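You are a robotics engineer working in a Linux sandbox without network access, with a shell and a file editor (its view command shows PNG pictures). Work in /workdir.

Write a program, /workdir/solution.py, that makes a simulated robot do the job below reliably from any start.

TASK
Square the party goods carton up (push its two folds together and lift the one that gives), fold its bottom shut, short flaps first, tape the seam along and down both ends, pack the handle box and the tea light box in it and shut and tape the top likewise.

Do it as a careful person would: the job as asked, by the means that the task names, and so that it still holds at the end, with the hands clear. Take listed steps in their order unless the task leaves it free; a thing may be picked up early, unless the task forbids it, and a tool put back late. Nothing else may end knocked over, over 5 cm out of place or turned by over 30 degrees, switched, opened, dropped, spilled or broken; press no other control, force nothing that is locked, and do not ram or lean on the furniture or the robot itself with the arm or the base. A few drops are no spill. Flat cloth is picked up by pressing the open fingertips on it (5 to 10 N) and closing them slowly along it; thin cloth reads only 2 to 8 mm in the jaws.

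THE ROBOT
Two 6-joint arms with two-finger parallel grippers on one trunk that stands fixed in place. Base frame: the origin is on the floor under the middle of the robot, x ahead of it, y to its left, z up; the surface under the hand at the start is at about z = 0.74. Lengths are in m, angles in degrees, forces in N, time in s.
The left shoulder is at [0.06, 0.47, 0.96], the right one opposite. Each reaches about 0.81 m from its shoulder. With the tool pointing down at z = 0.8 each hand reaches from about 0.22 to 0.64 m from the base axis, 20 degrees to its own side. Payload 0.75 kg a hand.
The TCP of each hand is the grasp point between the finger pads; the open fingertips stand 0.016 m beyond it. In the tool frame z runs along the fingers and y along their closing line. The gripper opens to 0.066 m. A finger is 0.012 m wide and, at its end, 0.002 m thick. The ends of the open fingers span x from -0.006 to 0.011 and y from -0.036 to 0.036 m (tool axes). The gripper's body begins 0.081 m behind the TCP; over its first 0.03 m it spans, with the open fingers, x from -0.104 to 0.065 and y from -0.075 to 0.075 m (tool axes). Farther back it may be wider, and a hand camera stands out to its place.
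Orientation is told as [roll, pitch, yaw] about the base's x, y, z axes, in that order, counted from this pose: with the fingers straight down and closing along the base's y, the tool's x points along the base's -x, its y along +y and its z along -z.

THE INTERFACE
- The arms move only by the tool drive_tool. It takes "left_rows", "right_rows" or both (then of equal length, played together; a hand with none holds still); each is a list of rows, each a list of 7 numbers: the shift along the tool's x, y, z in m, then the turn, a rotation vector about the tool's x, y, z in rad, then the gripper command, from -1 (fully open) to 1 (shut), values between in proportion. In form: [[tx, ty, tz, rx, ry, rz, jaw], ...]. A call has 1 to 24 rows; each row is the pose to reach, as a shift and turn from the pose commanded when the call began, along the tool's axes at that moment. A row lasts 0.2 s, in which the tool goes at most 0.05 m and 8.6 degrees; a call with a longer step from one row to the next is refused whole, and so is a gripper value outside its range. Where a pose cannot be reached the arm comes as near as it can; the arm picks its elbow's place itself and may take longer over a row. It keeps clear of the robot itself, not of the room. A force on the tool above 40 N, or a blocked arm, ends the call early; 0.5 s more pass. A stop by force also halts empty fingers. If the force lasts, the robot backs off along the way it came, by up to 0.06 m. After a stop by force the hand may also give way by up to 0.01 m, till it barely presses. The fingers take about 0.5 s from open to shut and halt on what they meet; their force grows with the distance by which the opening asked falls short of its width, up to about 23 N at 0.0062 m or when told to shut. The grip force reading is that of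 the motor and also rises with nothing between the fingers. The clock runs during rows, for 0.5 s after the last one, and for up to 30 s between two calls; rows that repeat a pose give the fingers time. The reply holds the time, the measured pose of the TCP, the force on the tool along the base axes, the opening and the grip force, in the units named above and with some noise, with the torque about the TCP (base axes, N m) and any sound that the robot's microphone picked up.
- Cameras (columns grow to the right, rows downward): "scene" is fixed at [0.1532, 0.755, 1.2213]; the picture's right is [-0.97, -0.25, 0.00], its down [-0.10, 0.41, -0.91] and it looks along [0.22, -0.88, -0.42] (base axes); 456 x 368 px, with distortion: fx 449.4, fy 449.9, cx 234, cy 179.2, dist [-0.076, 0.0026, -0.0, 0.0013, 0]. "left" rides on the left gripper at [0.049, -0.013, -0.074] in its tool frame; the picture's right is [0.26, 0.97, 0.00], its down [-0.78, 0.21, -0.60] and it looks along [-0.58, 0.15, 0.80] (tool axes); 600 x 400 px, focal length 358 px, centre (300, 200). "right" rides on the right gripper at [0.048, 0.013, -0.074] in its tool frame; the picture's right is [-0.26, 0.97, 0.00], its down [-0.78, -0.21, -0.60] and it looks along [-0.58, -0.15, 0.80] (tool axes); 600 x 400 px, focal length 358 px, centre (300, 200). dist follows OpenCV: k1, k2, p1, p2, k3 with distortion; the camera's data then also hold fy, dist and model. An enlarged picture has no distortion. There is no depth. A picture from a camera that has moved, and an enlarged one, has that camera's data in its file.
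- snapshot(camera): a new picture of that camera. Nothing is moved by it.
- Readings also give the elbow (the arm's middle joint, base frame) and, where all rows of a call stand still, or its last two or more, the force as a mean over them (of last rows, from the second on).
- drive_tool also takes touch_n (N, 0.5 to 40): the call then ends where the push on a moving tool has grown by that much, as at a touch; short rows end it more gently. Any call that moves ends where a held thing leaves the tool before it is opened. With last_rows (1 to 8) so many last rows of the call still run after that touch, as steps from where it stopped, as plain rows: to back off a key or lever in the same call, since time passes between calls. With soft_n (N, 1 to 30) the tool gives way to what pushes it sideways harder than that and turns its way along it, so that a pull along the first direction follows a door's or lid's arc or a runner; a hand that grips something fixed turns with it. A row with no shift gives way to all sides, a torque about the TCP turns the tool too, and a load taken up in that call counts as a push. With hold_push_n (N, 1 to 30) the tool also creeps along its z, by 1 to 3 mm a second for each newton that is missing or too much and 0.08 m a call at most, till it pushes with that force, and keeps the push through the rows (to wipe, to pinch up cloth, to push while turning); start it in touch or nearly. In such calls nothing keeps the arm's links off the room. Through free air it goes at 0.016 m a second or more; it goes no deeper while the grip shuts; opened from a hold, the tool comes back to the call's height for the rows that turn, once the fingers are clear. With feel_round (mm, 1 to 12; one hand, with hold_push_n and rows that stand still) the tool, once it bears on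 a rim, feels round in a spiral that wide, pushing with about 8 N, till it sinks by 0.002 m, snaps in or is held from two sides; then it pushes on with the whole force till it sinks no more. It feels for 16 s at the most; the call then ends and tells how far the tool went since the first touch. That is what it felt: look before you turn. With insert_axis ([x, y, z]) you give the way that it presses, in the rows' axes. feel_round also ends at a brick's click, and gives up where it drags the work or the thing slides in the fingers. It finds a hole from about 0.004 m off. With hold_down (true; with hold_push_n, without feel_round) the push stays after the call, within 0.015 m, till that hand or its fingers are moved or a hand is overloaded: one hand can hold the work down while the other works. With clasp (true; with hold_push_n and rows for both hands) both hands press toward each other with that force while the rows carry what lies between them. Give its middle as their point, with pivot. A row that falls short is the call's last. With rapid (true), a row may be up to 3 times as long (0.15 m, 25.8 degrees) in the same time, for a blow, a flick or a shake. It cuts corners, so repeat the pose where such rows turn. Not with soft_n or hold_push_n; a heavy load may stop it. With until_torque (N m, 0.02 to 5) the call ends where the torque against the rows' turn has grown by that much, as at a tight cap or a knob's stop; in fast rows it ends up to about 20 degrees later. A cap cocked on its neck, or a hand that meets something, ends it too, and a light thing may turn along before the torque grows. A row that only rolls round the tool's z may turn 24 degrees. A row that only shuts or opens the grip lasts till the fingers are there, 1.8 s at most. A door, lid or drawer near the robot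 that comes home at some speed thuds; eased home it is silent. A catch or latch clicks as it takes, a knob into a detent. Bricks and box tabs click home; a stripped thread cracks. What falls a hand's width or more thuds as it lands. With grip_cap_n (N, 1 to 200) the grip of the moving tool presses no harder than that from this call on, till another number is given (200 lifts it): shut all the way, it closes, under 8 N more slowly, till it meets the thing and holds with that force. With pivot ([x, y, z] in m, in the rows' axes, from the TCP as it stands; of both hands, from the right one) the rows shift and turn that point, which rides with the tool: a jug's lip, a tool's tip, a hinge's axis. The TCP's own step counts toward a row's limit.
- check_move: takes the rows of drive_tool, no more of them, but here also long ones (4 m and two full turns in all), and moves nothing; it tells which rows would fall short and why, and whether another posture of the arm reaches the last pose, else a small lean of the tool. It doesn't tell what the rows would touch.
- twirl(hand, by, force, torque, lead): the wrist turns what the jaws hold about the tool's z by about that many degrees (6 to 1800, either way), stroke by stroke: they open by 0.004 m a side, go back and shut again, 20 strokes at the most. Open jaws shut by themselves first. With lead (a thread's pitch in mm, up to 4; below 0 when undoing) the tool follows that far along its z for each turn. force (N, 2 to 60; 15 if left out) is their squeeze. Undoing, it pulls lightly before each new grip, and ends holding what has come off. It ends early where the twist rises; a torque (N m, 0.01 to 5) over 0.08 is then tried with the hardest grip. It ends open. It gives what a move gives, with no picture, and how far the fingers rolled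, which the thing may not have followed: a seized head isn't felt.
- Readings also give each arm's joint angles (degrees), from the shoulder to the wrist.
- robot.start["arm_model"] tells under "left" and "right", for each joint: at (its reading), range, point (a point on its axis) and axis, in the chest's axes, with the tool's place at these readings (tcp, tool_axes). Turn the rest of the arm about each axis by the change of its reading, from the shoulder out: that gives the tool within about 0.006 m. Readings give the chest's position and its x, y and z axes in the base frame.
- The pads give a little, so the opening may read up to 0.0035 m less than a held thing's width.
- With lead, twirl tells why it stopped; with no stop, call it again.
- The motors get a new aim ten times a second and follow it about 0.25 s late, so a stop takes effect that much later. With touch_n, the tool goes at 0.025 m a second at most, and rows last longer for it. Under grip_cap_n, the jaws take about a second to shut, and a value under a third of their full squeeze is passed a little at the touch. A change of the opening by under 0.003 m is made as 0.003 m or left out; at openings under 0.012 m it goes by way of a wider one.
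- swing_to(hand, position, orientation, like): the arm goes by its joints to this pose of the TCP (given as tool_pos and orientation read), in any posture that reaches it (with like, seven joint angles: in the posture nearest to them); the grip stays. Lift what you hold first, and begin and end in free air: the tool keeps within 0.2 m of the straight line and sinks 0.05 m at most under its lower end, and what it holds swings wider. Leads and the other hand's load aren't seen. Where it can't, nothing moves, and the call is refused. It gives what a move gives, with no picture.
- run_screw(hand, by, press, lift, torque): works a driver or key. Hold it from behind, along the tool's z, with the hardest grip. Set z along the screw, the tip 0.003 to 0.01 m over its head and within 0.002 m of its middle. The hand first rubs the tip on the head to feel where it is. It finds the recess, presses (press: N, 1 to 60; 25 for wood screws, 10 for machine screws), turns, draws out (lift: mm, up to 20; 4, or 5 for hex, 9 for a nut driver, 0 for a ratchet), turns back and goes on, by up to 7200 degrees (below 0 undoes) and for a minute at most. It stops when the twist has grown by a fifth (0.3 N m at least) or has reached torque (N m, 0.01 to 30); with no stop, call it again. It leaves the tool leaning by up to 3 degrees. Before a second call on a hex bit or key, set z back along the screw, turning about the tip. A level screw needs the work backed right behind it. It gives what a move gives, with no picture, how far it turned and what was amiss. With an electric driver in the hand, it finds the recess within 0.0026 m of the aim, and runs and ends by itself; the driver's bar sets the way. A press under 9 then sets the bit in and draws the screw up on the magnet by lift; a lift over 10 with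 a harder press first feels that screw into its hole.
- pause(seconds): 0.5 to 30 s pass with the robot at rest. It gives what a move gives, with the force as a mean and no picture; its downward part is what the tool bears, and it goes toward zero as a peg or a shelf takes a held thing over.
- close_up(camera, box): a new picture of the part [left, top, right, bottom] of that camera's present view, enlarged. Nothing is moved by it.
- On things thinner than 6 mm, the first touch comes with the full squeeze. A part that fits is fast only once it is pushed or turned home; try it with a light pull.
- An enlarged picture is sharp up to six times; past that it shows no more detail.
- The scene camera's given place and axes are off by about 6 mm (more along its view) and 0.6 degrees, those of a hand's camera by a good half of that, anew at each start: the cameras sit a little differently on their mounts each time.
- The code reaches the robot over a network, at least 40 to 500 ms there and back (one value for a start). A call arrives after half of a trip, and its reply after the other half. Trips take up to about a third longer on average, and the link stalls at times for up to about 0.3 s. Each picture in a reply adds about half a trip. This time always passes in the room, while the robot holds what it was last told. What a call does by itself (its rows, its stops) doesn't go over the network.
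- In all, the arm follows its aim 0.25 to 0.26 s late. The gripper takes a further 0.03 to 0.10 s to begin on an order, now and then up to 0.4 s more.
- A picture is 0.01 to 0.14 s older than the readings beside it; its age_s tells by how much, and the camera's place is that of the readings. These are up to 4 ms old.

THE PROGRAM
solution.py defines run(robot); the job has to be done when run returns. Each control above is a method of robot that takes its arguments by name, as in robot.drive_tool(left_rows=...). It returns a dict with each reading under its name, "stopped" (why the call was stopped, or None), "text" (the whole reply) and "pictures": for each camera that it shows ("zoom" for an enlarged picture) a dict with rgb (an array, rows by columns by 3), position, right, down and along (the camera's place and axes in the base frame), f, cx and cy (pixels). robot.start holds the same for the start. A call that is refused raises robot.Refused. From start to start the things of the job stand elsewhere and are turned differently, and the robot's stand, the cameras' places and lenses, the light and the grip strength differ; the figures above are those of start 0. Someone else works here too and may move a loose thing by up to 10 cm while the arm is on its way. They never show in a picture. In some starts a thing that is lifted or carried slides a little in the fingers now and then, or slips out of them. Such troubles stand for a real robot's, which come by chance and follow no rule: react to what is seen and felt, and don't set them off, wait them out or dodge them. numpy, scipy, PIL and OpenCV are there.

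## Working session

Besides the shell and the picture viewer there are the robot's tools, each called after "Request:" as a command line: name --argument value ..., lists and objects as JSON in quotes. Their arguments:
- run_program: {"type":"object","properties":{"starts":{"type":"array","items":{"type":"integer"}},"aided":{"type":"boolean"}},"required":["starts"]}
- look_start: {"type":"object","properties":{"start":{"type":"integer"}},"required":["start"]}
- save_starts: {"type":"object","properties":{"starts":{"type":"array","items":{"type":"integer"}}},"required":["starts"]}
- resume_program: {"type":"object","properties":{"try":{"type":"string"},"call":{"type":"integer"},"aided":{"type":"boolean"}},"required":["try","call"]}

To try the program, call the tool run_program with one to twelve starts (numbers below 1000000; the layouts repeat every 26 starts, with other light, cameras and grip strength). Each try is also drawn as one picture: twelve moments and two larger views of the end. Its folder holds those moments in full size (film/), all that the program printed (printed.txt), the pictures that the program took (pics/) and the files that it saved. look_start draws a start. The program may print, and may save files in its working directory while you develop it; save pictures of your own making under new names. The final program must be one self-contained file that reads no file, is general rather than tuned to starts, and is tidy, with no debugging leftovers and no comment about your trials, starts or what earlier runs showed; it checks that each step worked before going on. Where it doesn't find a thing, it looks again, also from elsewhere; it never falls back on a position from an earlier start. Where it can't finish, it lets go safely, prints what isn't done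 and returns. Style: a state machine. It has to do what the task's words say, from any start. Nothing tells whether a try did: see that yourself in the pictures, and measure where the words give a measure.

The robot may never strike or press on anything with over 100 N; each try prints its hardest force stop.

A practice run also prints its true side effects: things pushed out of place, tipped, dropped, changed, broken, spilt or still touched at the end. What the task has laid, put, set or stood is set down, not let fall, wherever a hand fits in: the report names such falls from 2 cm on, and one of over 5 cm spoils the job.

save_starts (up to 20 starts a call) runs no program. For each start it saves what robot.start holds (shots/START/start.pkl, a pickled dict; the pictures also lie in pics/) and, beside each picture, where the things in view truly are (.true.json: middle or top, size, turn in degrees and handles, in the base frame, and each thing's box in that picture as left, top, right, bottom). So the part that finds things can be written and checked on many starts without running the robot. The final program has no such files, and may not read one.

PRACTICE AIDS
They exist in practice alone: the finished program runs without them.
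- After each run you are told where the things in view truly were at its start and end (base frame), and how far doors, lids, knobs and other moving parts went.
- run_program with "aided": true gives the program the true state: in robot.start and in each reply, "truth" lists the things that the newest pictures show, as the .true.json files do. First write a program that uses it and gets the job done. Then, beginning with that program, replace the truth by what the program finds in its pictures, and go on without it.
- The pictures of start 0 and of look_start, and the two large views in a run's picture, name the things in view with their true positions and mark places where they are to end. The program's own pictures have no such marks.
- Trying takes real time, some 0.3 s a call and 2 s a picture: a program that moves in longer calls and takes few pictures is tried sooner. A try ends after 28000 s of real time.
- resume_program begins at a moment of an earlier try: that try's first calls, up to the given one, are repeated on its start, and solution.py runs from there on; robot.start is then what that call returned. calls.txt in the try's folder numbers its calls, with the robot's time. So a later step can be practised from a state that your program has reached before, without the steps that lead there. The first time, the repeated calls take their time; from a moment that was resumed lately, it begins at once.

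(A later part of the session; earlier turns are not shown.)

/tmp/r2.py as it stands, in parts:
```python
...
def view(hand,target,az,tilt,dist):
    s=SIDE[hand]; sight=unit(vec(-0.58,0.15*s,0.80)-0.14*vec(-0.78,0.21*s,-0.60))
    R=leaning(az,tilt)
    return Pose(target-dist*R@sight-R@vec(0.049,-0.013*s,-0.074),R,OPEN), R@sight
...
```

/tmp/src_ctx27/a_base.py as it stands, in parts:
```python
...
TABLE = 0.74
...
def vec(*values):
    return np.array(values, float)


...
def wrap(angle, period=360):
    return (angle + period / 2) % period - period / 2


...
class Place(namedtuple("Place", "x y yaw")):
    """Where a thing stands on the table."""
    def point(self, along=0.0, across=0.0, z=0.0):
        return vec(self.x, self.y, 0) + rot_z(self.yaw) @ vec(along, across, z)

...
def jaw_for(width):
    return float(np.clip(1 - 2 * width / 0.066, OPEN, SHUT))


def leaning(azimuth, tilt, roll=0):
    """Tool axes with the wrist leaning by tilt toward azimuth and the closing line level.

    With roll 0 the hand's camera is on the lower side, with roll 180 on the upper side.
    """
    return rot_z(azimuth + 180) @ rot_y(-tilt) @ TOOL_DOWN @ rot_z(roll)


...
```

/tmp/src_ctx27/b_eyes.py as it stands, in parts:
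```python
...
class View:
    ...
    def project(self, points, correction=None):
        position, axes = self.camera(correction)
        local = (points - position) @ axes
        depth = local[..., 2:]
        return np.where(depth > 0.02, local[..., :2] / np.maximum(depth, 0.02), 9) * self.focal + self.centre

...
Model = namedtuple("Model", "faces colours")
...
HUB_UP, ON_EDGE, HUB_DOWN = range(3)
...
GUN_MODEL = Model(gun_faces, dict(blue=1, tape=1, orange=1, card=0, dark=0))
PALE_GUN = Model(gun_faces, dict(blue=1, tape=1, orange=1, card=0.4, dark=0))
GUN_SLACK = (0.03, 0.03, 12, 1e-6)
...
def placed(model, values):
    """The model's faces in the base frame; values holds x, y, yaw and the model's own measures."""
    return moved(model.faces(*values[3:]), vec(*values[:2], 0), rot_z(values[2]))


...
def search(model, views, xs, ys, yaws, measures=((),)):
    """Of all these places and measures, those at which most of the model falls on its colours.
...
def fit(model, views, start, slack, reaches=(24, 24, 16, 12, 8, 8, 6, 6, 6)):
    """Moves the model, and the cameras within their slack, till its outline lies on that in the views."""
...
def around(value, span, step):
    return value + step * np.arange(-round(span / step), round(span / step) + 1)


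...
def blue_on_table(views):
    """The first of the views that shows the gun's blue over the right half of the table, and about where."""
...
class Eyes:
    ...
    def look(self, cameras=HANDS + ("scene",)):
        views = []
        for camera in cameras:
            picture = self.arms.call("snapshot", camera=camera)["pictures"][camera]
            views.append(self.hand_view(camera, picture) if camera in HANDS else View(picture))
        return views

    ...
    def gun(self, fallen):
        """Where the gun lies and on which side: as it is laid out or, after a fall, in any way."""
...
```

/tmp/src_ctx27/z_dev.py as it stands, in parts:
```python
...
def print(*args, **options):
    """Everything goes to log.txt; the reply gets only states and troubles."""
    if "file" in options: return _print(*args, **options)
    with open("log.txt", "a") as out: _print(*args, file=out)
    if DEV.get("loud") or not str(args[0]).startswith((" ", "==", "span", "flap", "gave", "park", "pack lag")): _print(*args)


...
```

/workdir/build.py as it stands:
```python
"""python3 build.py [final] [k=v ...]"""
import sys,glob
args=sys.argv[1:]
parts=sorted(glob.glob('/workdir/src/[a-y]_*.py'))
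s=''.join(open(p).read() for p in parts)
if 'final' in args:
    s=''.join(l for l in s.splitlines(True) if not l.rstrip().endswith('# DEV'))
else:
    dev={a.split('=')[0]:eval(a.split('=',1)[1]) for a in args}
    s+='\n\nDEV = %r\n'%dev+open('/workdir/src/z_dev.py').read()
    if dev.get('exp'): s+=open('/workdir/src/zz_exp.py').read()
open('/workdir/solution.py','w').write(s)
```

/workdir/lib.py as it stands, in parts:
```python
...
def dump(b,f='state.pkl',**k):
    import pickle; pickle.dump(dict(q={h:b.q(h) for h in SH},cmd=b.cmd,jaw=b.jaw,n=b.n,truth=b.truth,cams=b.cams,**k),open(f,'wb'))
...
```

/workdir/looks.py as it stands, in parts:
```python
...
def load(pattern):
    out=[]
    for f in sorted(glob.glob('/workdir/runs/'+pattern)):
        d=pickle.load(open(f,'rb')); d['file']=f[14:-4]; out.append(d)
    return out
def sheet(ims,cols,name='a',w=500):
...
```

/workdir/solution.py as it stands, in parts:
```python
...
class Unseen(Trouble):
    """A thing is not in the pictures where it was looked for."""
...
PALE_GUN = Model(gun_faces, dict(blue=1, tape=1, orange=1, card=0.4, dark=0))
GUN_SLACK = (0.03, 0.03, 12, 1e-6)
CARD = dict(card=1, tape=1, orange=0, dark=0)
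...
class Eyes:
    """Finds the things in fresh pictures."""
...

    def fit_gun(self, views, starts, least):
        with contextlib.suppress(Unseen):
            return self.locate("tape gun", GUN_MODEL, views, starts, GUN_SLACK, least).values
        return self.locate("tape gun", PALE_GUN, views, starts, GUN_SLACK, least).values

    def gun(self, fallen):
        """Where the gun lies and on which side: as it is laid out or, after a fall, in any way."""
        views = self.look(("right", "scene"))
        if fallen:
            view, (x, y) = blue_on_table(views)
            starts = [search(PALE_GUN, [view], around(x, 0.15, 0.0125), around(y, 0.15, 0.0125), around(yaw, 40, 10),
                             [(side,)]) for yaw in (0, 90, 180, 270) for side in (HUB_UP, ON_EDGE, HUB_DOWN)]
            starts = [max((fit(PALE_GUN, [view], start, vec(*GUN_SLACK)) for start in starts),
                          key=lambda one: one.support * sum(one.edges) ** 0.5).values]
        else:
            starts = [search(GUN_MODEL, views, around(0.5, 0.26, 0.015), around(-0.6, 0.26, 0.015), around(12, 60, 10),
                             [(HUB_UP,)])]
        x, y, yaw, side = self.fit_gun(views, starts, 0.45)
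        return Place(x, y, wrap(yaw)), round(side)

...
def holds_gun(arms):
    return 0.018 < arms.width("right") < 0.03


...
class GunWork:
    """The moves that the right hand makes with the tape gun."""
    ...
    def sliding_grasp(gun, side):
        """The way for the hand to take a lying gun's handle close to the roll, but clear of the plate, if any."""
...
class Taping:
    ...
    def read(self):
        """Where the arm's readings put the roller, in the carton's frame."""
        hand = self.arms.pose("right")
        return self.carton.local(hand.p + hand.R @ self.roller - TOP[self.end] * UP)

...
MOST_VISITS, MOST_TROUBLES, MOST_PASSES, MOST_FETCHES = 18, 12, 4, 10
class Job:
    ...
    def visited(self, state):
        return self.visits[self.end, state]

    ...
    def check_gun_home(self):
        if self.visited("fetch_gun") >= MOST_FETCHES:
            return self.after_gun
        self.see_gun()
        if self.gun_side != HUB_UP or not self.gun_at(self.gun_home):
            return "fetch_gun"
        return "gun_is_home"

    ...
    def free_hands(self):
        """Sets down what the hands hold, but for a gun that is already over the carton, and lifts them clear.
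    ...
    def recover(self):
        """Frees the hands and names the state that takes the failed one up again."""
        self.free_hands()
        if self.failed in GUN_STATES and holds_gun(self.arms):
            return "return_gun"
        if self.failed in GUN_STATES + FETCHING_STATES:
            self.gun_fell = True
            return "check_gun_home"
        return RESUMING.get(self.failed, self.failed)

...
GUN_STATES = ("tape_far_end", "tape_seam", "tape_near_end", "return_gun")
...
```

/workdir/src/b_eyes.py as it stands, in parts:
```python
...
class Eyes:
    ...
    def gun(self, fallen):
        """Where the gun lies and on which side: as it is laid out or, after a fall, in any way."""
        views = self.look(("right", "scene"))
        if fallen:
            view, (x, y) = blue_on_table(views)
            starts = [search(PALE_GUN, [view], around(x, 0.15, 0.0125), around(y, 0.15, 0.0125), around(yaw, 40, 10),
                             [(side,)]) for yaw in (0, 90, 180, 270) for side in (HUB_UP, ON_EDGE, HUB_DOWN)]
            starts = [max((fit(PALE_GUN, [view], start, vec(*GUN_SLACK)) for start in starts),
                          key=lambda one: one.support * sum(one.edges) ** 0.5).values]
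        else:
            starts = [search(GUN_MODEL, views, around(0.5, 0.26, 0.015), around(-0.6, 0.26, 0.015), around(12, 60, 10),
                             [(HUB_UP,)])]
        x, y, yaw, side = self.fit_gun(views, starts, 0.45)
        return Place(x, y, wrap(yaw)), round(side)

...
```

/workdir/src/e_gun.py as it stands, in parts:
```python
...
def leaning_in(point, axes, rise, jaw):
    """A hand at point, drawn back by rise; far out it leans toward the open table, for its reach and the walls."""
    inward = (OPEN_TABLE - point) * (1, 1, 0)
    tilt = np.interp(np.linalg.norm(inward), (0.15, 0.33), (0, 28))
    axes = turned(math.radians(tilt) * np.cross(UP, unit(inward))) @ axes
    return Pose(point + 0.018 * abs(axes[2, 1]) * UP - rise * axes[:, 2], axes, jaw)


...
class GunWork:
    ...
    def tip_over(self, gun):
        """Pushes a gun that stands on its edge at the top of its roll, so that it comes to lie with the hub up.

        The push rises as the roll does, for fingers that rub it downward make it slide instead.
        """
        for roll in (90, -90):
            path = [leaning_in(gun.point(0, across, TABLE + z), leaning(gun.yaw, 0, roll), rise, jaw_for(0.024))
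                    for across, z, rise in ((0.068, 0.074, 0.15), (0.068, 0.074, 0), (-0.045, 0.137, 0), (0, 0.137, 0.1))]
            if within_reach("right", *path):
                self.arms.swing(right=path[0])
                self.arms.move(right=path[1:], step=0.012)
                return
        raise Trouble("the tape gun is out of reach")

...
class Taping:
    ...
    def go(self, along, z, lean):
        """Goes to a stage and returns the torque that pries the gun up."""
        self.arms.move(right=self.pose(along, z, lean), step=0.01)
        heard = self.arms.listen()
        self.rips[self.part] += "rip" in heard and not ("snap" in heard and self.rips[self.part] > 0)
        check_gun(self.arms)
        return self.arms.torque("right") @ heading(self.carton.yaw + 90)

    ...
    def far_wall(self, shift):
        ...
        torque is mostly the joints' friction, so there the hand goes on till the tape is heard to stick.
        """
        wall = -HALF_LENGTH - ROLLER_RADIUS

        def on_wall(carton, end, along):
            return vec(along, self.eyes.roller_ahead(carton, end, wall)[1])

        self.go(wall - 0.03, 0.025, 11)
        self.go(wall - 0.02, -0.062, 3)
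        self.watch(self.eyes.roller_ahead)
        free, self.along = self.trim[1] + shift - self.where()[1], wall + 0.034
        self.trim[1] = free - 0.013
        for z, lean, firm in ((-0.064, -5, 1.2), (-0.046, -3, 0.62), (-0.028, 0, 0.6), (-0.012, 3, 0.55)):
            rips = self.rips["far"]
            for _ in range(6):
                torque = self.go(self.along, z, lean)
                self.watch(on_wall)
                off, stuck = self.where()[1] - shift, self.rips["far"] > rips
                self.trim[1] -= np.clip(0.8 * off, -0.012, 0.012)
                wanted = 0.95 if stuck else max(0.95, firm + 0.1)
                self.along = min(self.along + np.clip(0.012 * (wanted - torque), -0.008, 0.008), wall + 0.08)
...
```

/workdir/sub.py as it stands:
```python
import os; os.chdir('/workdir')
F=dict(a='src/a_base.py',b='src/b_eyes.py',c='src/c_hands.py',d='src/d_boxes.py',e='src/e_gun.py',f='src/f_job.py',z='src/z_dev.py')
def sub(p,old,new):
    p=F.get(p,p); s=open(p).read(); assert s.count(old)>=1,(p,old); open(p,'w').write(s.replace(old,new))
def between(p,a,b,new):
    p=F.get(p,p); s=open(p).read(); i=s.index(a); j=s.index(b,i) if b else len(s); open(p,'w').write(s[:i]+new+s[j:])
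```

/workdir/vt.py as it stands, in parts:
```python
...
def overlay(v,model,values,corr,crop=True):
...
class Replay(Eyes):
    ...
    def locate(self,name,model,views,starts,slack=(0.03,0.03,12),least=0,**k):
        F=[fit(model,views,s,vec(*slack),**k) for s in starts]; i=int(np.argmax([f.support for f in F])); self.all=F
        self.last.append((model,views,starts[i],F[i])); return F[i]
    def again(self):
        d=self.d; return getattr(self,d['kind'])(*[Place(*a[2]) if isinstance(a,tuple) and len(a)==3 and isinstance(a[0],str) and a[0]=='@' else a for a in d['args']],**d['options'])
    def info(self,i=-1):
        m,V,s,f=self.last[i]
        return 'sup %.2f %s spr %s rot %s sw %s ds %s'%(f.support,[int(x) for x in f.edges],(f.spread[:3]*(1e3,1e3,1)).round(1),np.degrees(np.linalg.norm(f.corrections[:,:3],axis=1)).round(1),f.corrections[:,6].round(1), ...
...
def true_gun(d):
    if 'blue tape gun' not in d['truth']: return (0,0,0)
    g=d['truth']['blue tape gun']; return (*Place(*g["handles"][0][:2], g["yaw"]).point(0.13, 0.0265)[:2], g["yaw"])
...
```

```bash
cd /workdir; cut -c1-175 runs/172_start246/tape.txt
```

```text
[227] (-166 25 11) side -3 read (-164 1 29) est (-164 1) true*(-149 3 34) lean 7 C(374 -134 163.0) F(8 11 -15) T-0.07 w22.6 
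[230] (-156 -62 3) side -3 read (-155 -0 -57) est (-155 -0) true*(-142 3 -50) lean -1 C(374 -134 163.0) F(-3 -4 1) T-0.22 w22.6 
[234] (-102 -64 -5) side -16 read (-121 -1 -59) est (-121 -1) true*(-136 1 -54) lean 1 C(374 -134 163.0) F(6 9 -11) T0.95 w21.8 
[238] (-97 -64 -5) side -13 read (-118 2 -67) est (-118 -2) true*(-136 3 -63) lean 1 C(374 -134 163.0) F(-13 -10 4) T0.62 w22.1 
[242] (-89 -64 -5) side -10 read (-111 6 -70) est (-111 2) true*(-137 5 -66) lean 2 C(374 -134 163.0) F(-16 -11 3) T0.57 w22.4 
[246] (-81 -64 -5) side -10 read (-106 7 -70) est (-106 0) true*(-135 5 -65) lean 3 C(374 -134 163.0) F(-15 -10 2) T0.69 w22.6 
[250] (-74 -64 -5) side -10 read (-105 9 -69) est (-105 2) true*(-137 7 -64) lean 5 C(374 -134 163.0) F(-16 -11 2) T0.99 w22.6 
[254] (-70 -64 -5) side -10 read (-105 10 -69) est (-105 1) true*(-135 8 -64) lean 5 C(374 -134 163.0) F(-18 -12 2) T1.07 w22.9 
[258] (-67 -46 -3) side -12 read (-105 12 -56) est (-105 4) true*(-135 10 -49) lean 7 C(374 -134 163.0) F(-8 -1 -9) T1.44 w22.9  rip
[262] (-73 -28 0) side -13 read (-105 8 -37) est (-105 -2) true*(-136 6 -29) lean 10 C(374 -134 163.0) F(-9 -1 -9) T1.11 w22.9  rip
[266] (-75 -12 3) side -8 read (-106 11 -19) est (-106 -4) true*(-137 8 -10) lean 13 C(374 -134 163.0) F(-10 -6 -4) T1.07 w22.9  rip
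[270] (-77 1 6) side -8 read (-102 7 1) est (-102 -3) true*(-122 6 14) lean 14 C(374 -134 163.0) F(-11 -10 6) T0.48 w22.6  rip
[273] (-77 8 8) side -8 read (-80 -6 8) est (-80 -16) true*(-87 4 15) lean 10 C(374 -134 163.0) F(-5 -6 2) T-0.06 w21.6 
[276] (-101 20 12) side -3 read (-98 -1 12) est (-98 -11) true*(-100 8 17) lean 12 C(374 -134 163.0) F(-7 -12 4) T-0.44 w21.6 
[280] (-101 22 17) side -3 read (-98 -2 14) est (-98 4) true*(-98 9 19) lean 16 C(374 -134 163.0) F(-5 -11 4) T-0.45 w21.6 
[283] (-101 20 17) side -8 read (-98 -4 15) est (-98 2) true*(-97 7 20) lean 16 C(374 -134 163.0) F(-0 -0 -5) T-0.46 w21.6 
[286] (-85 4 17) side -8 read (-91 -6 9) est (-91 0) true*(-91 5 15) lean 19 C(374 -134 163.0) F(-4 -9 7) T0.10 w21.6  rip
[289] (-71 -12 17) side -8 read (-85 -6 4) est (-85 0) true*(-89 6 11) lean 21 C(374 -134 163.0) F(-3 -6 10) T0.44 w21.8 
[293] (-54 -15 18) side -9 read (-70 -6 0) est (-70 2) true*(-82 5 11) lean 25 C(374 -134 163.0) F(-3 -6 10) T0.55 w22.1 
[297] (-41 -17 19) side -9 read (-59 -7 -0) est (-59 -1) true*(-72 4 12) lean 27 C(374 -134 163.0) F(-4 -6 8) T0.74 w22.4  rip
```

```bash
cd /workdir; python3 - <<'E'
from sub import *
sub('e','self.go(wall - 0.02, -0.062, 3)','self.go(wall - 0.02, -0.058, 3)')
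sub('e','((-0.064, -5, 1.2), (-0.046, -3, 0.62), (-0.028, 0, 0.6), (-0.012, 3, 0.55))','((-0.06, -5, 1.1), (-0.043, -3, 0.62), (-0.026, 0, 0.6), (-0.011, 3, 0.55))')
E
cat > /tmp/g4.py <<'E'
import sys,pickle; sys.path.insert(0,'/workdir')
from vt import *
from multiprocessing import Pool
def one(d):
    r=Replay(d); views=r.look(("right","scene"))
    try: view,(x,y)=blue_on_table(views)
    except Unseen: return None
    out=[]
    for mi,model in enumerate((GUN_MODEL,PALE_GUN)):
      for yaw in (0,90,180,270):
        for side in range(3):
            s=search(model,[view],around(x,0.15,0.0125),around(y,0.15,0.0125),around(yaw,40,10),[(side,)])
            f=fit(model,[view],s,vec(*GUN_SLACK))
            faces=placed(model,f.values); 
            px=view.project(vec(x,y,TABLE+0.04)[None])
            out.append((mi,f.values,f.support,sum(f.edges),(x,y)))
    g=d['truth'].get('blue tape gun') if d.get('truth') else None
    return d['file'],out,(true_gun(d) if g and 'blue tape gun' in d.get('fresh',[]) else None),g
D=[d for pat in sys.argv[1:] for d in load(pat) if d['args'][0]]
print(len(D)); D=D[::max(1,len(D)//44)]
t=time.time()
with Pool(2) as p: R=[r for r in p.map(one,D) if r]
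pickle.dump(R,open('/tmp/g4.pkl','wb')); print(len(R),time.time()-t)
E
OMP_NUM_THREADS=1 timeout 200 python3 /tmp/g4.py '170*/look_*_gun.pkl' '148_start[0-9]*/look_*_gun.pkl' '169_start2[45]0/look_*_gun.pkl'; grep -n "^def fit" -A48 src/b_eyes.py | sed -n 30,50p
```

```text
146
49 156.8748812675476
308-            normal += rows.T @ (weights[:, None] * rows)
309-            pull += rows.T @ (weights * offsets)
310-            agreeing.append(np.sum(sharp & (np.abs(offsets) < 2.5)))
311-            telling.append(np.sum(sharp | (np.abs(offsets) >= 2.5)))
312-        state = state + slacks * np.linalg.solve(normal, pull)
313-    spread = slack * np.sqrt(np.diag(np.linalg.inv(normal))[:count])
314-    return Fit(state[:count], spread, sum(agreeing) / (sum(telling) + 5), agreeing, state[count:].reshape(-1, 7))
315-
316-
317-def around(value, span, step):
318-    return value + step * np.arange(-round(span / step), round(span / step) + 1)
319-
320-
321-ALONGS, ACROSSES = around(0, 0.12, 0.001), around(0, 0.075, 0.0005)
322-CELL_AREA = 0.001 * 0.0005
323-END_WALLS = ("near", "far")
324-
325-
326-def from_above(view, image, carton, z):
327-    """The part of the image that shows the carton's top, in rows along the seam and columns across it."""
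```

```bash
cd /workdir; cat > /tmp/g5.py <<'E'
import sys,pickle; sys.path.insert(0,'/workdir')
from vt import *
R=pickle.load(open('/tmp/g4.pkl','rb'))
def fmt(c): return '%d(%3.0f %4.0f %4.0f s%d) %.2f/%3d'%(c[0],c[1][0]*1e3,c[1][1]*1e3,wrap(c[1][2]),c[1][3],c[2],c[3])
def blue_off(c):
    p=Place(*c[1][:3]); h=p.point(-0.11,0)[:2]; return np.linalg.norm(h-c[4])
for name,out,tg,g in R:
    old=max((c for c in out if c[0]==1),key=lambda c:c[2]*c[3]**.5)
    new=max((c for c in out if blue_off(c)<0.06),key=lambda c:c[2]*c[3]**.5*(1 if c[0]==0 else 0.95),default=old)
    same=np.linalg.norm(old[1][:2]-new[1][:2])<0.02 and abs(wrap(old[1][2]-new[1][2]))<8 and old[1][3]==new[1][3]
    print(name[:21].replace('start',''),fmt(old),'b%.0f'%(1e3*blue_off(old)),'same %.2f b%.0f'%(new[2],1e3*blue_off(new)) if same else fmt(new)+' b%.0f'%(1e3*blue_off(new)),'T(%.0f %.0f %.0f)'%(tg[0]*1e3,tg[1]*1e3,tg[2]) if tg else '')
E
python3 /tmp/g5.py
```

```text
170_5/look_039_g 1(396 -521  -18 s1) 0.25/ 54 b14 same 0.39 b31 T(388 -479 -21)
170_5/look_048_g 1(427 -548  113 s1) 0.35/ 68 b231 0(366 -491  -14 s1) 0.36/ 51 b50 
170_5/look_057_g 1(270 -356   77 s1) 0.47/ 66 b42 same 0.47 b42 T(388 -479 -21)
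170_5/look_066_g 1(272 -448 -114 s1) 0.21/ 52 b131 0(391 -436   -3 s0) 0.15/ 12 b42 T(388 -479 -21)
170_5/look_076_g 1(383 -496  -17 s1) 0.39/108 b34 same 0.53 b26 T(388 -479 -21)
170_5/look_100_g 1(438 -659   11 s0) 0.85/196 b43 same 0.86 b41 
148_0/look_036_g 1(473 -617  139 s1) 0.89/259 b4 same 0.89 b4 T(472 -645 143)
148_0/look_048_g 1(494 -616  138 s1) 0.85/234 b2 same 0.87 b2 T(493 -636 141)
148_0/look_057_g 1(498 -621  139 s1) 0.91/210 b8 same 0.90 b8 T(493 -636 141)
148_0/look_069_g 1(500 -618  139 s1) 0.88/207 b9 same 0.89 b9 T(493 -634 142)
148_0/look_078_g 1(501 -707  100 s1) 0.71/155 b179 0(517 -646  143 s1) 0.58/155 b46 T(493 -634 142)
148_0/look_088_g 1(489 -613  138 s1) 0.85/188 b6 same 0.85 b6 T(493 -634 142)
148_0/look_097_g 1(491 -612  138 s1) 0.87/244 b4 same 0.87 b4 
148_0/look_109_g 1(525 -611  133 s1) 0.84/220 b1 same 0.84 b1 
148_0/look_124_g 1(584 -570  120 s1) 0.30/141 b59 same 0.30 b59 T(590 -578 116)
148_0/look_133_g 1(549 -617  154 s2) 0.63/ 51 b99 same 0.63 b99 T(590 -578 116)
148_0/look_143_g 1(584 -564  117 s1) 0.43/129 b46 same 0.43 b46 T(590 -578 116)
148_0/look_152_g 1(581 -577  116 s1) 0.63/127 b47 same 0.63 b47 
148_0/look_164_g 1(571 -574  119 s1) 0.35/129 b53 same 0.35 b53 T(590 -578 116)
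148_0/look_173_g 1(515 -546   55 s2) 0.49/ 68 b155 same 0.49 b155 T(590 -578 116)
148_0/look_183_g 1(583 -562  116 s1) 0.43/123 b43 same 0.43 b43 T(590 -578 116)
148_0/look_192_g 1(578 -578  116 s1) 0.63/123 b46 same 0.65 b47 
148_17/look_033_ 1(454 -580  132 s1) 0.85/157 b18 same 0.85 b18 
148_17/look_060_ 1(412 -481    9 s0) 0.75/169 b24 same 0.79 b23 
148_17/look_095_ 1(589 -518  116 s0) 0.92/197 b107 same 0.92 b107 T(602 -511 117)
148_17/look_143_ 1(394 -435  105 s1) 0.76/170 b70 1(440 -664  -87 s1) 0.38/ 43 b55 T(403 -483 104)
148_17/look_160_ 1(529 -577  -14 s0) 0.89/214 b8 same 0.90 b8 
148_3/look_037_g 1(440 -580  114 s1) 0.88/490 b19 same 0.88 b19 T(405 -602 111)
148_3/look_073_g 1(588 -629   37 s0) 0.76/223 b36 same 0.76 b36 T(589 -641 35)
148_3/look_129_g 1(278 -747  138 s2) 0.66/128 b42 same 0.66 b42 T(272 -746 137)
148_3/look_192_g 1(420 -556   29 s0) 0.72/154 b70 1(406 -522   54 s1) 0.46/120 b55 
148_3/look_241_g 1(585 -628   83 s0) 0.93/151 b80 1(579 -568   97 s1) 0.62/115 b18 
148_5/look_038_g 1(396 -520  -18 s1) 0.25/ 54 b12 0(365 -523  -13 s1) 0.36/ 38 b46 T(388 -479 -21)
148_5/look_047_g 1(380 -493  -18 s1) 0.37/102 b31 same 0.46 b21 T(388 -479 -21)
148_5/look_061_g 1(381 -496  -17 s1) 0.40/106 b21 same 0.59 b16 T(388 -479 -21)
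148_5/look_070_g 1(462 -553  -54 s1) 0.31/181 b103 0(387 -501  -19 s1) 0.59/101 b25 T(388 -479 -21)
148_5/look_082_g 1(367 -584  -43 s0) 0.87/227 b47 same 0.89 b41 
148_5/look_141_g 1(400 -563   47 s0) 0.82/220 b44 same 0.83 b43 T(391 -571 45)
148_5/look_189_g 1(507 -532  165 s1) 0.90/224 b25 same 0.89 b21 T(488 -571 163)
148_5/look_214_g 1(539 -453  146 s0) 0.53/160 b45 0(548 -425  141 s0) 0.70/153 b54 
169_240/look_334 1(605 -531 -130 s2) 0.95/235 b35 same 0.94 b35 
169_240/look_389 1(604 -543 -137 s2) 0.82/232 b37 same 0.81 b38 
169_240/look_447 1(609 -552 -143 s2) 0.90/217 b40 same 0.92 b40 
169_240/look_489 1(494 -261  -58 s0) 0.09/ 15 b260 0(500 -256   93 s1) 0.09/ 11 b51 
169_240/look_551 1(429 -487 -161 s2) 0.66/ 85 b42 same 0.68 b42 
169_250/look_674 1(534 -679  -51 s1) 0.55/231 b120 0(462 -657   -1 s1) 0.77/154 b10 
169_250/look_689 1(372 -720  -43 s1) 0.72/189 b12 same 0.75 b14 
169_250/look_713 1(282 -797   -4 s1) 0.54/ 68 b43 same 0.57 b46 
169_250/look_752 1(272 -805    1 s1) 0.54/ 90 b67 0(313 -830  -35 s0) 0.31/ 38 b30 
```

```bash
cd /workdir; python3 - <<'E'
from sub import *
between('b','            starts = [search(PALE_GUN, [view]','        else:\n            starts = [search(GUN_MODEL, views, around(0.5','''            xs, ys = around(x, 0.15, 0.0125), around(y, 0.15, 0.0125)
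            guesses = itertools.product((GUN_MODEL, PALE_GUN), (0, 90, 180, 270), (HUB_UP, ON_EDGE, HUB_DOWN))
            fits = [fit(model, [view], search(model, [view], xs, ys, around(yaw, 40, 10), [(side,)]), vec(*GUN_SLACK))
                    for model, yaw, side in guesses]
            starts = [max(fits, key=lambda one: one.support * sum(one.edges) ** 0.5).values]
''')
sub('e','''            path = [leaning_in(gun.point(0, across, TABLE + z), leaning(gun.yaw, 0, roll), rise, jaw_for(0.024))
                    for across, z, rise in ((0.068, 0.074, 0.15), (0.068, 0.074, 0), (-0.045, 0.137, 0), (0, 0.137, 0.1))]
''','''            path = [leaning_in(gun.point(0, across, TABLE + z), leaning(gun.yaw, 0, roll), rise, jaw_for(0.024))
                    for across, z, rise in ((0.07, 0.073, 0.15), (0.07, 0.073, 0), (-0.05, 0.14, 0), (0, 0.14, 0.1))]
''')
E
grep -n "MOST_" src/f_job.py | head -3; python3 build.py "resume=('148_start0',27)" "until='gun_is_home'" states=16 troubles=4 loud=1; python3 -c "import solution"
```

```text
8:MOST_PAST = vec(0.015, 0.015, 8)
15:MOST_VISITS, MOST_TROUBLES, MOST_PASSES, MOST_FETCHES = 18, 12, 4, 10
46:        if self.visited(state) > (MOST_TROUBLES if state == "recover" else MOST_VISITS):
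```

Request:
resume_program --try "148_start0" --call 27 --aided true

```text
start 0: the program ran to its end; ended at 150 s after 32 calls; force stops 0; side effects: none; picture: runs/173_start0/film.png
truly, at the start (base frame, m): party goods carton middle [0.271, -0.126, 0.742], turned -64.0 degrees; handle box middle [0.27, 0.193, 0.759], turned -99.0 degrees; party goods carton inside top [0.222, -0.15, 0.828], turned -64.0 degrees; tea light box middle [0.443, 0.113, 0.758], turned -46.0 degrees; party goods carton left wall middle [0.255, -0.094, 0.749], turned to 2.0 degrees (shut 90.0, open 0.0); party goods carton back wall middle [0.345, -0.279, 0.752], turned to 178.0 degrees (shut 90.0, open 0.0); party goods carton front top flap middle [0.364, -0.08, 0.742], turned to 0.0 degrees (shut 90.0, open 0.0); party goods carton left top flap middle [0.345, -0.051, 0.749], turned to 0.0 degrees (shut 90.0, open 0.0); party goods carton back top flap middle [0.438, -0.233, 0.752], turned to 0.0 degrees (shut 90.0, open 0.0); party goods carton left bottom flap middle [0.165, -0.138, 0.749], turned to 0.0 degrees (shut 90.0, open 0.0); party goods carton back bottom flap middle [0.252, -0.324, 0.752], turned to 0.0 degrees (shut 90.0, open 0.0)
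truly, at the end (base frame, m): party goods carton middle [0.271, -0.126, 0.742], turned -64.0 degrees; handle box middle [0.27, 0.193, 0.759], turned -99.0 degrees; party goods carton inside top [0.222, -0.15, 0.828], turned -64.0 degrees; tea light box middle [0.443, 0.113, 0.758], turned -46.0 degrees; party goods carton back bottom flap middle [0.252, -0.324, 0.752], turned to 0.0 degrees (shut 90.0, open 0.0); party goods carton back wall middle [0.345, -0.279, 0.752], turned to 178.0 degrees (shut 90.0, open 0.0); party goods carton back top flap middle [0.438, -0.233, 0.752], turned to 0.0 degrees (shut 90.0, open 0.0); party goods carton left bottom flap middle [0.165, -0.138, 0.749], turned to 0.0 degrees (shut 90.0, open 0.0); party goods carton left wall middle [0.255, -0.094, 0.749], turned to 2.0 degrees (shut 90.0, open 0.0); party goods carton front top flap middle [0.364, -0.08, 0.742], turned to 0.0 degrees (shut 90.0, open 0.0); party goods carton left top flap middle [0.345, -0.051, 0.749], turned to 0.0 degrees (shut 90.0, open 0.0)
truly, parts that move: party goods carton left wall turns from 90 (shut) to 0 (open) degrees: 2 at the start, 2 to 2 on the way, 2 at the end; party goods carton back wall turns from 90 (shut) to 0 (open) degrees: 178 at the start, 178 to 178 on the way, 178 at the end; party goods carton front top flap turns from 90 (shut) to 0 (open) degrees: 0 at the start, 0 to 0 on the way, 0 at the end; party goods carton left top flap turns from 90 (shut) to 0 (open) degrees: 0 at the start, 0 to 0 on the way, 0 at the end; party goods carton back top flap turns from 90 (shut) to 0 (open) degrees: 0 at the start, 0 to 0 on the way, 0 at the end; party goods carton left bottom flap turns from 90 (shut) to 0 (open) degrees: 0 at the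 start, 0 to 0 on the way, 0 at the end; party goods carton back bottom flap turns from 90 (shut) to 0 (open) degrees: 0 at the start, 0 to 0 on the way, 0 at the end
== [28] bottom check_gun_home t=66
   [31] gun side 1 (479 -626 142.8) sup 0.63 0.75 0.79
== [31] bottom fetch_gun t=72
== [34] bottom check_gun_home t=92
   [37] gun side 0 (550 -559 127.4)err(-3 -14 -1.6) tilt 0 sup 0.90 0.92 0.93
== [37] bottom fetch_gun t=95
   [42] gun_below (554 -541 125.8)err(0 4 -3.2) tilt 0 sup 0.31 0.44 0.41 0.55
   [48] gun_below (557 -537 125.6)err(3 8 -3.4) tilt 0 sup 0.32 0.50
== [56] bottom check_gun_home t=146
   [59] gun side 0 (405 -616 13.9)err(-4 -4 -0.1) tilt 0 sup 0.73 0.74 0.81
== [59] bottom gun_is_home t=149
END bottom gun_is_home ['square the carton up', 'fold the bottom shut', 'tape the bottom', 'pack the handle box', 'pack the tea light box', 'fold the top shut', 'tape the top', 'put the tape gun back']
```

```bash
cd /workdir; grep -n "gun" runs/169_start242/log.txt | cut -c1-110 | head -32; cat > /tmp/g6.py <<'E'
import sys; sys.path.insert(0,'/workdir')
from vt import *
ims=[]
for d in load('169_start242/look_*_gun_below.pkl')[:7]:
    r=Replay(d); res=r.again(); print(d['file'],np.round(res,3),r.info()[:20])
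    m,V,s,f=r.last[-1]
    ims+=[(overlay(V[0],m,f.values,f.corrections[0],False),d['file'])]
sheet(ims[:6],3,'a',500)
E
python3 /tmp/g6.py; python3 - <<'E'
import sys; sys.path.insert(0,'/workdir')
from solution import *
for yaw in range(-180,180,30): print(yaw,[''.join('x' if GunWork.sliding_grasp(Place(x,y,yaw),s) else '.' for x in (0.3,0.4,0.5,0.6,0.65) for y in (-0.53,)) for s in (0,2)],end='; ')
print(bool(GunWork.sliding_grasp(Place(0.61,-0.531,-126),2)))
E
```

```text
2:   [3] gun side 0 (461 -676 7.5) sup 0.68
59:== [243] bottom take_gun t=408
60:   [246] gun side 0 (459 -672 7.6) sup 0.82
61:   [250] gun_below UNSEEN sup 0.93 0.93 0.93 0.93
62:take_gun: the tape gun is not seen
66:== [257] bottom check_gun_home t=440
67:   [260] gun side 0 (457 -674 7.0) sup 0.56 0.80 0.83
68:== [260] bottom gun_is_home t=446
69:== [260] bottom take_gun t=446
70:   [263] gun side 0 (458 -674 7.2) sup 0.83
71:   [269] gun_below UNSEEN sup 0.93 0.93 0.93 0.93
72:take_gun: the tape gun is not seen
76:== [276] bottom check_gun_home t=478
77:   [279] gun side 0 (459 -674 7.1) sup 0.55 0.77 0.81
78:== [279] bottom gun_is_home t=483
79:== [279] bottom take_gun t=483
80:   [282] gun side 0 (458 -674 7.1) sup 0.82
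81:   [289] gun_below UNSEEN sup 0.93 0.93 0.93 0.93
82:take_gun: the tape gun is not seen
86:== [296] bottom check_gun_home t=516
87:   [299] gun side 0 (459 -674 7.0) sup 0.54 0.77 0.81
88:== [299] bottom gun_is_home t=522
89:== [299] bottom take_gun t=522
90:   [302] gun side 0 (458 -673 6.9) sup 0.81
91:   [307] gun_below (474 -691 4.6) sup 0.93 0.86
92:   [310] gun_below (475 -690 4.4) sup 0.94 0.94
132:== [398] bottom return_gun t=678
133:== [407] bottom check_gun_home t=709
134:   [410] gun side 0 (448 -673 6.8) sup 0.77
135:== [410] bottom fetch_gun t=714
136:   [417] gun_below (452 -687 4.4) sup 0.87 0.85
137:== [418] bottom gun_is_home t=726
169_start242/look_250_gun_below [ 0.467 -0.691  4.705] sup 0.93 [68] spr [2
169_start242/look_269_gun_below [ 0.461 -0.692  4.672] sup 0.93 [66] spr [2
169_start242/look_289_gun_below [ 0.467 -0.692  4.704] sup 0.93 [68] spr [2
169_start242/look_307_gun_below [ 0.474 -0.691  4.605] sup 0.93 [68] spr [1
169_start242/look_310_gun_below [ 0.475 -0.69   4.371] sup 0.94 [80] spr [8
169_start242/look_417_gun_below [ 0.452 -0.687  4.433] sup 0.87 [111] spr [
169_start242/look_658_gun_below [ 0.453 -0.689  4.613] sup 0.92 [60] spr [2
-180 ['xxxx.', 'xxxx.']
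-150 ['xxxxx', 'xxxx.']
-120 ['xxxxx', 'xxxxx']
-90 ['xxxxx', 'xxxxx']
-60 ['.xxxx', '.xxxx']
-30 ['.xxxx', '.xxxx']
0 ['.xxxx', '.xxxx']
30 ['.xxxx', '.xxxx']
60 ['xxxxx', 'xxxxx']
90 ['xxxxx', 'xxxxx']
120 ['xxxx.', 'xxxx.']
150 ['xxxx.', 'xxx..']
True
```

View /workdir/view/a.png

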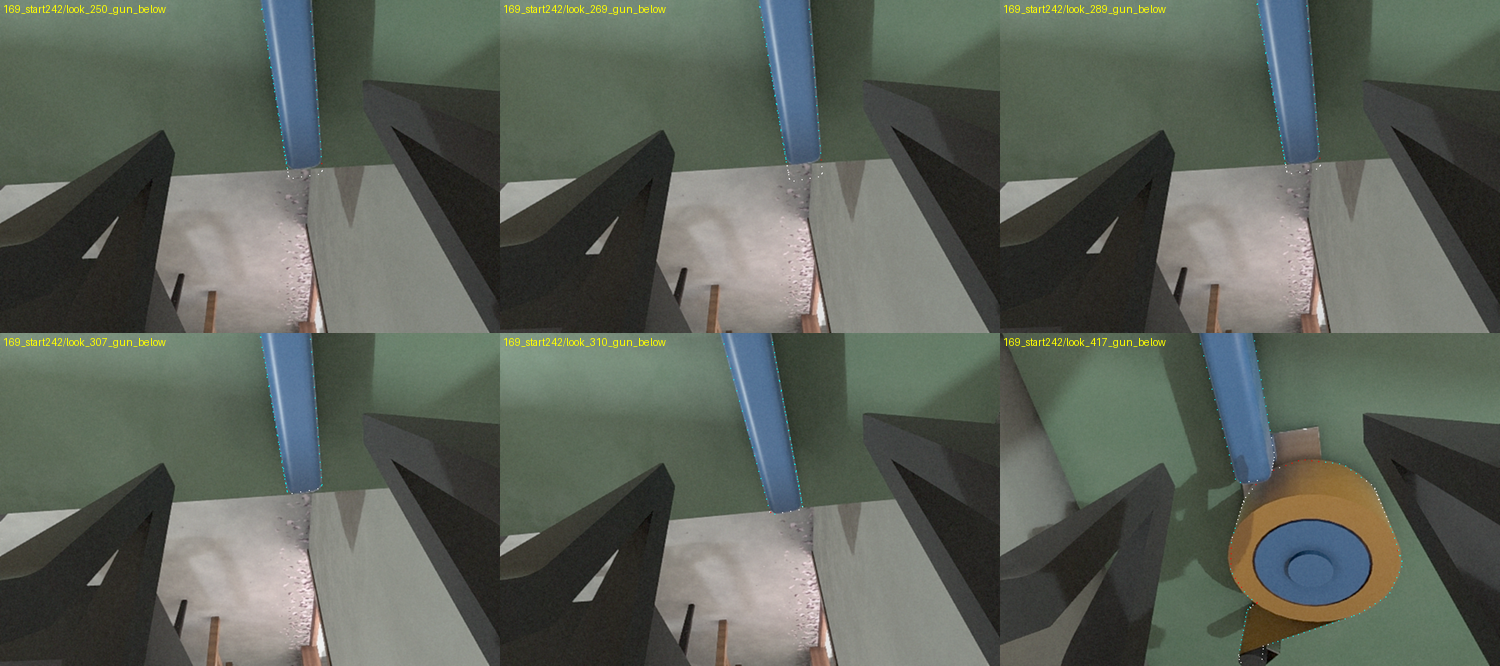

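```bash
cd /workdir; grep -n "def evidence" -A10 src/b_eyes.py; cat > /tmp/g7.py <<'E'
import sys; sys.path.insert(0,'/workdir')
from vt import *
M=Model(gun_faces, dict(blue=1, tape=1, orange=1, card=0, dark=0, light=-1))
for d in load('169_start242/look_*_gun_below.pkl')+load('173*/look_*_gun_below.pkl'):
    r=Replay(d); res=r.again(); m,V,s,f0=r.last[0]
    f=fit(M,V,s,vec(*GUN_SLACK)); print(d['file'],f0.values.round(3),round(f0.support,2),f0.spread[:2].round(3),'|',f.values.round(3),round(f.support,2),f.edges,f.spread[:2].round(3), {k:round(float(v[385:395,330:380].mean()),2) for k,v in V[0].shares.items() if v[385:395,330:380].mean()>0.1})
E
python3 /tmp/g7.py
```

```text
96:    def evidence(self, colours):
97-        """How much each pixel speaks for a thing, by the weights in colours; other colours speak against it."""
98-        others = sum(share for name, share in self.shares.items() if name not in colours)
99-        return (sum(weight * self.shares[name] for name, weight in colours.items())
100-                - cv2.morphologyEx(others, cv2.MORPH_OPEN, np.ones((5, 5))))
101-
102-
103-def sample(image, pixels):
104-    """The image's values at the pixels, with 0 outside it."""
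105-    return ndimage.map_coordinates(image, [pixels[..., 1], pixels[..., 0]], order=1, cval=0.0)
106-
169_start242/look_250_gun_below [ 0.467 -0.691  4.705  0.   ] 0.93 [0.029 0.008] | [ 0.467 -0.691  4.705  0.   ] 0.93 [np.int64(68)] [0.029 0.008] {'orange': 0.16, 'dark': 0.57}
169_start242/look_269_gun_below [ 0.461 -0.692  4.672  0.   ] 0.93 [0.03  0.008] | [ 0.46  -0.692  4.699  0.   ] 0.93 [np.int64(66)] [0.03  0.008] {'orange': 0.19, 'dark': 0.63}
169_start242/look_289_gun_below [ 0.467 -0.692  4.704  0.   ] 0.93 [0.029 0.008] | [ 0.468 -0.692  4.665  0.   ] 0.93 [np.int64(68)] [0.029 0.008] {'orange': 0.2, 'dark': 0.63}
169_start242/look_307_gun_below [ 0.474 -0.691  4.605  0.   ] 0.93 [0.011 0.008] | [ 0.472 -0.692  4.607  0.   ] 0.94 [np.int64(72)] [0.008 0.008] {'orange': 0.19, 'dark': 0.64}
169_start242/look_310_gun_below [ 0.475 -0.69   4.371  0.   ] 0.94 [0.009 0.008] | [ 0.475 -0.69   4.383  0.   ] 0.94 [np.int64(80)] [0.009 0.008] {'dark': 0.83}
169_start242/look_417_gun_below [ 0.452 -0.687  4.433  0.   ] 0.87 [0.005 0.007] | [ 0.452 -0.687  4.433  0.   ] 0.87 [np.int64(111)] [0.005 0.007] {'mat': 0.97}
169_start242/look_658_gun_below [ 0.453 -0.689  4.613  0.   ] 0.92 [0.03  0.008] | [ 0.453 -0.689  4.67   0.   ] 0.93 [np.int64(62)] [0.03  0.008] {'orange': 0.2, 'dark': 0.62}
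169_start242/look_675_gun_below [ 0.451 -0.687  4.293  0.   ] 0.84 [0.005 0.007] | [ 0.451 -0.687  4.293  0.   ] 0.84 [np.int64(119)] [0.005 0.007] {'mat': 0.99}
169_start242/look_678_gun_below [ 0.453 -0.689  4.239  0.   ] 0.9 [0.005 0.007] | [ 0.453 -0.689  4.239  0.   ] 0.9 [np.int64(96)] [0.005 0.007] {'mat': 0.6, 'dark': 0.25}
169_start242/look_687_gun_below [ 0.45  -0.689  4.887  0.   ] 0.92 [0.03  0.008] | [ 0.45  -0.689  4.903  0.   ] 0.92 [np.int64(58)] [0.03  0.008] {'card': 0.11, 'orange': 0.2, 'dark': 0.6}
169_start242/look_700_gun_below [ 0.451 -0.686  4.597  0.   ] 0.86 [0.005 0.007] | [ 0.451 -0.686  4.597  0.   ] 0.86 [np.int64(113)] [0.005 0.007] {'mat': 0.98}
169_start242/look_703_gun_below [ 0.453 -0.688  4.257  0.   ] 0.9 [0.005 0.007] | [ 0.453 -0.688  4.257  0.   ] 0.9 [np.int64(96)] [0.005 0.007] {'mat': 0.62, 'dark': 0.24}
169_start242/look_710_gun_below [ 0.464 -0.687  4.599  0.   ] 0.93 [0.008 0.008] | [ 0.464 -0.687  4.619  0.   ] 0.94 [np.int64(72)] [0.008 0.008] {'card': 0.1, 'orange': 0.18, 'dark': 0.56}
169_start242/look_713_gun_below [ 0.465 -0.686  4.404  0.   ] 0.94 [0.009 0.008] | [ 0.464 -0.687  4.407  0.   ] 0.94 [np.int64(74)] [0.03  0.008] {'dark': 0.86}
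173_start0/look_042_gun_below [  0.556  -0.539 125.744   0.   ] 0.44 [0.007 0.006] | [  0.558  -0.537 125.777   0.   ] 0.45 [np.int64(54)] [0.007 0.006] {'mat': 0.54, 'card': 0.2}
173_start0/look_048_gun_below [  0.557  -0.537 125.635   0.   ] 0.5 [0.006 0.006] | [  0.557  -0.537 125.639   0.   ] 0.5 [np.int64(51)] [0.006 0.006] {'mat': 0.56}
```

```bash
cd /workdir; sed -i 's/dark=0, light=-1/dark=-1/' /tmp/g7.py; sed -i "s/dict(blue=1, tape=1, orange=1, card=0, dark=-1)/dict(blue=1, tape=1, orange=0, card=0, dark=-1)/" /tmp/g7.py; python3 /tmp/g7.py | cut -c1-150
```

```text
169_start242/look_250_gun_below [ 0.467 -0.691  4.705  0.   ] 0.93 [0.029 0.008] | [ 0.473 -0.691  4.772  0.   ] 0.94 [np.int64(78)] [0.008 0.008] {'o
169_start242/look_269_gun_below [ 0.461 -0.692  4.672  0.   ] 0.93 [0.03  0.008] | [ 0.473 -0.691  4.749  0.   ] 0.94 [np.int64(76)] [0.008 0.008] {'o
169_start242/look_289_gun_below [ 0.467 -0.692  4.704  0.   ] 0.93 [0.029 0.008] | [ 0.473 -0.692  4.764  0.   ] 0.94 [np.int64(76)] [0.008 0.008] {'o
169_start242/look_307_gun_below [ 0.474 -0.691  4.605  0.   ] 0.93 [0.011 0.008] | [ 0.473 -0.691  4.666  0.   ] 0.94 [np.int64(76)] [0.008 0.008] {'o
169_start242/look_310_gun_below [ 0.475 -0.69   4.371  0.   ] 0.94 [0.009 0.008] | [ 0.475 -0.69   4.353  0.   ] 0.95 [np.int64(86)] [0.008 0.008] {'d
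169_start242/look_417_gun_below [ 0.452 -0.687  4.433  0.   ] 0.87 [0.005 0.007] | [ 0.453 -0.687  4.479  0.   ] 0.87 [np.int64(110)] [0.005 0.007] {'
169_start242/look_658_gun_below [ 0.453 -0.689  4.613  0.   ] 0.92 [0.03  0.008] | [ 0.463 -0.688  4.804  0.   ] 0.94 [np.int64(76)] [0.008 0.008] {'o
169_start242/look_675_gun_below [ 0.451 -0.687  4.293  0.   ] 0.84 [0.005 0.007] | [ 0.452 -0.687  4.371  0.   ] 0.9 [np.int64(114)] [0.005 0.007] {'m
169_start242/look_678_gun_below [ 0.453 -0.689  4.239  0.   ] 0.9 [0.005 0.007] | [ 0.454 -0.689  4.331  0.   ] 0.78 [np.int64(107)] [0.005 0.007] {'m
169_start242/look_687_gun_below [ 0.45  -0.689  4.887  0.   ] 0.92 [0.03  0.008] | [ 0.463 -0.688  4.941  0.   ] 0.94 [np.int64(76)] [0.008 0.008] {'c
169_start242/look_700_gun_below [ 0.451 -0.686  4.597  0.   ] 0.86 [0.005 0.007] | [ 0.452 -0.686  4.633  0.   ] 0.85 [np.int64(112)] [0.005 0.007] {'
169_start242/look_703_gun_below [ 0.453 -0.688  4.257  0.   ] 0.9 [0.005 0.007] | [ 0.454 -0.688  4.32   0.   ] 0.78 [np.int64(102)] [0.005 0.007] {'m
169_start242/look_710_gun_below [ 0.464 -0.687  4.599  0.   ] 0.93 [0.008 0.008] | [ 0.463 -0.687  4.717  0.   ] 0.94 [np.int64(76)] [0.008 0.008] {'c
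169_start242/look_713_gun_below [ 0.465 -0.686  4.404  0.   ] 0.94 [0.009 0.008] | [ 0.465 -0.686  4.302  0.   ] 0.94 [np.int64(84)] [0.008 0.008] {'d
173_start0/look_042_gun_below [  0.556  -0.539 125.744   0.   ] 0.44 [0.007 0.006] | [  0.555  -0.539 125.855   0.   ] 0.47 [np.int64(59)] [0.007 0.00
173_start0/look_048_gun_below [  0.557  -0.537 125.635   0.   ] 0.5 [0.006 0.006] | [  0.562  -0.529 125.235   0.   ] 0.48 [np.int64(66)] [0.006 0.006
```

```bash
cd /workdir; python3 - <<'E'
from sub import *
sub('b','''GUN_SLACK = (0.03''','''GUN_OVER_FLOOR = Model(gun_faces, dict(blue=1, tape=1, orange=0, card=0, dark=-1))
GUN_SLACK = (0.03''')
between('b','    def fit_gun','    def gun(self','''    def fit_gun(self, views, starts, least):
        """Glare pales the gun's tape, and its handle may be seen against the dark floor."""
        for model in (GUN_MODEL, PALE_GUN, GUN_OVER_FLOOR):
            with contextlib.suppress(Unseen):
                return self.locate("tape gun", model, views, starts, GUN_SLACK, least).values
        raise Unseen("the tape gun is not seen")

''')
sub('f','MOST_FETCHES = 18, 12, 4, 10','MOST_FETCHES = 18, 12, 4, 14')
sub('f','''        self.free_hands()
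        if self.failed in GUN_STATES and holds_gun(self.arms):
            return "return_gun"
''','''        self.free_hands()
        self.visits[self.end, "failed fetch"] += self.failed == "fetch_gun"
        if self.failed in GUN_STATES and holds_gun(self.arms):
            return "return_gun"
''')
sub('f','''        if self.visited("fetch_gun") >= MOST_FETCHES:''','''        if self.visited("fetch_gun") + 2 * self.visited("failed fetch") >= MOST_FETCHES:''')
E
python3 build.py final; python3 - <<'E'
import ast,re,sys
sys.path.insert(0,'/workdir')
s=open('/workdir/solution.py').read()
print(len(s.splitlines()),'lines; long:',[i+1 for i,l in enumerate(s.splitlines()) if len(l)>120])
t=ast.parse(s)
names=set()
for n in ast.walk(t):
    if isinstance(n,(ast.FunctionDef,ast.ClassDef)): names.add(n.name)
for n in t.body:
    if isinstance(n,ast.Assign):
        for x in ast.walk(n):
            if isinstance(x,ast.Name) and isinstance(x.ctx,ast.Store): names.add(x.id)
    if isinstance(n,(ast.Import,ast.ImportFrom)):
        for a in n.names: names.add(a.asname or a.name)
print('once:',[n for n in names if len(re.findall(r'\b'+n+r'\b',s))<2])
for f in ast.walk(t):
    if isinstance(f,ast.FunctionDef):
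        st={x.id for x in ast.walk(f) if isinstance(x,ast.Name) and isinstance(x.ctx,ast.Store)}; ld={x.id for x in ast.walk(f) if isinstance(x,ast.Name) and isinstance(x.ctx,ast.Load)}
        if st-ld-{'_'}: print('unused',f.name,st-ld-{'_'})
print([l for l in s.splitlines() if 'print(' in l or 'open(' in l or 'DEV' in l])
import solution
E
python3 - <<'E'
import sys; sys.path.insert(0,'/workdir')
from vt import *
for d in load('169_start242/look_250_gun_below.pkl')+load('169_start250/look_674_gun.pkl')+load('169_start250/look_003_gun.pkl'):
    r=Replay(d); Replay.locate=Eyes.locate; print(r.again())
E
sed -n 1,34p solution.py
```

```text
2547 lines; long: []
once: []
['def in_the_open(home, yaw):', '        stops = [gun, *[in_the_open(goal, end.yaw) for end in (gun, goal) if abs(goal.yaw - gun.yaw) > 30], goal]', '        print("Not done: " + "; ".join(missing) if missing else "The carton is packed, shut and taped.")', '            print(f"{state}: {trouble}")', '        spot, self.gun = self.gun, in_the_open(self.gun_home, self.gun_home.yaw)', '        goal = self.gun_home if side == HUB_UP else in_the_open(self.gun_home, self.gun_home.yaw + 180)']
"""Erects the party goods carton, tapes its bottom, packs the two boxes and tapes its top.

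The job is a state machine (see Job): each state looks, acts, checks its result and names the
next state. Lengths are in m, angles in degrees, forces in N, all in the robot's base frame.
"""
import contextlib
import copy
import itertools
import math
from collections import Counter, namedtuple

import cv2
import numpy as np
from scipy import ndimage
from scipy.spatial.transform import Rotation

TABLE = 0.74
HANDS = ("left", "right")
SIDE = {"left": 1.0, "right": -1.0}

# The carton: outer half sizes, wall height, flap length, and the flat blank about its front wall.
HALF_LENGTH, HALF_WIDTH, WALL, FLAP, BOARD = 0.1235, 0.0885, 0.121, 0.085, 0.0035
FOLDS = {"left": 0.12, "right": -0.29}
RIM_INVERTED = TABLE + FLAP + WALL
RIM_UPRIGHT = TABLE + 2 * BOARD + WALL
RIM = {"bottom": RIM_INVERTED, "top": RIM_UPRIGHT}
TOP = {end: rim + BOARD for end, rim in RIM.items()}
BOX_SIZES = {"handle box": (0.15, 0.055, 0.038), "tea light box": (0.125, 0.045, 0.036)}
BOX_COLOURS = {"handle box": "purple", "tea light box": "orange"}

# The tape gun as it lies, from the middle of its roll and the table: where it is gripped, and its roller.
GUN_GRIP, GUN_ROLLER = np.array([-0.118, -0.0265, 0.029]), np.array([0.105, -0.06, 0.029])
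ROLLER_RADIUS, ROLLER_END, TAPE_WIDTH = 0.012, 0.027, 0.048

Traceback (most recent call last):
  File "<stdin>", line 4, in <module>
  File "/workdir/vt.py", line 44, in again
    d=self.d; return getattr(self,d['kind'])(*[Place(*a[2]) if isinstance(a,tuple) and len(a)==3 and isinstance(a[0],str) and a[0]=='@' else a for a in d['args']],**d['options'])
                     ~~~~~~~~~~~~~~~~~~~~~~~^^^^^^^^^^^^^^^^^^^^^^^^^^^^^^^^^^^^^^^^^^^^^^^^^^^^^^^^^^^^^^^^^^^^^^^^^^^^^^^^^^^^^^^^^^^^^^^^^^^^^^^^^^^^^^^^^^^^^^^^^^^^^^^^^^^^^^
  File "<string>", line 853, in gun_below
  File "<string>", line 830, in fit_gun
TypeError: Eyes.locate() takes from 4 to 6 positional arguments but 7 were given
```

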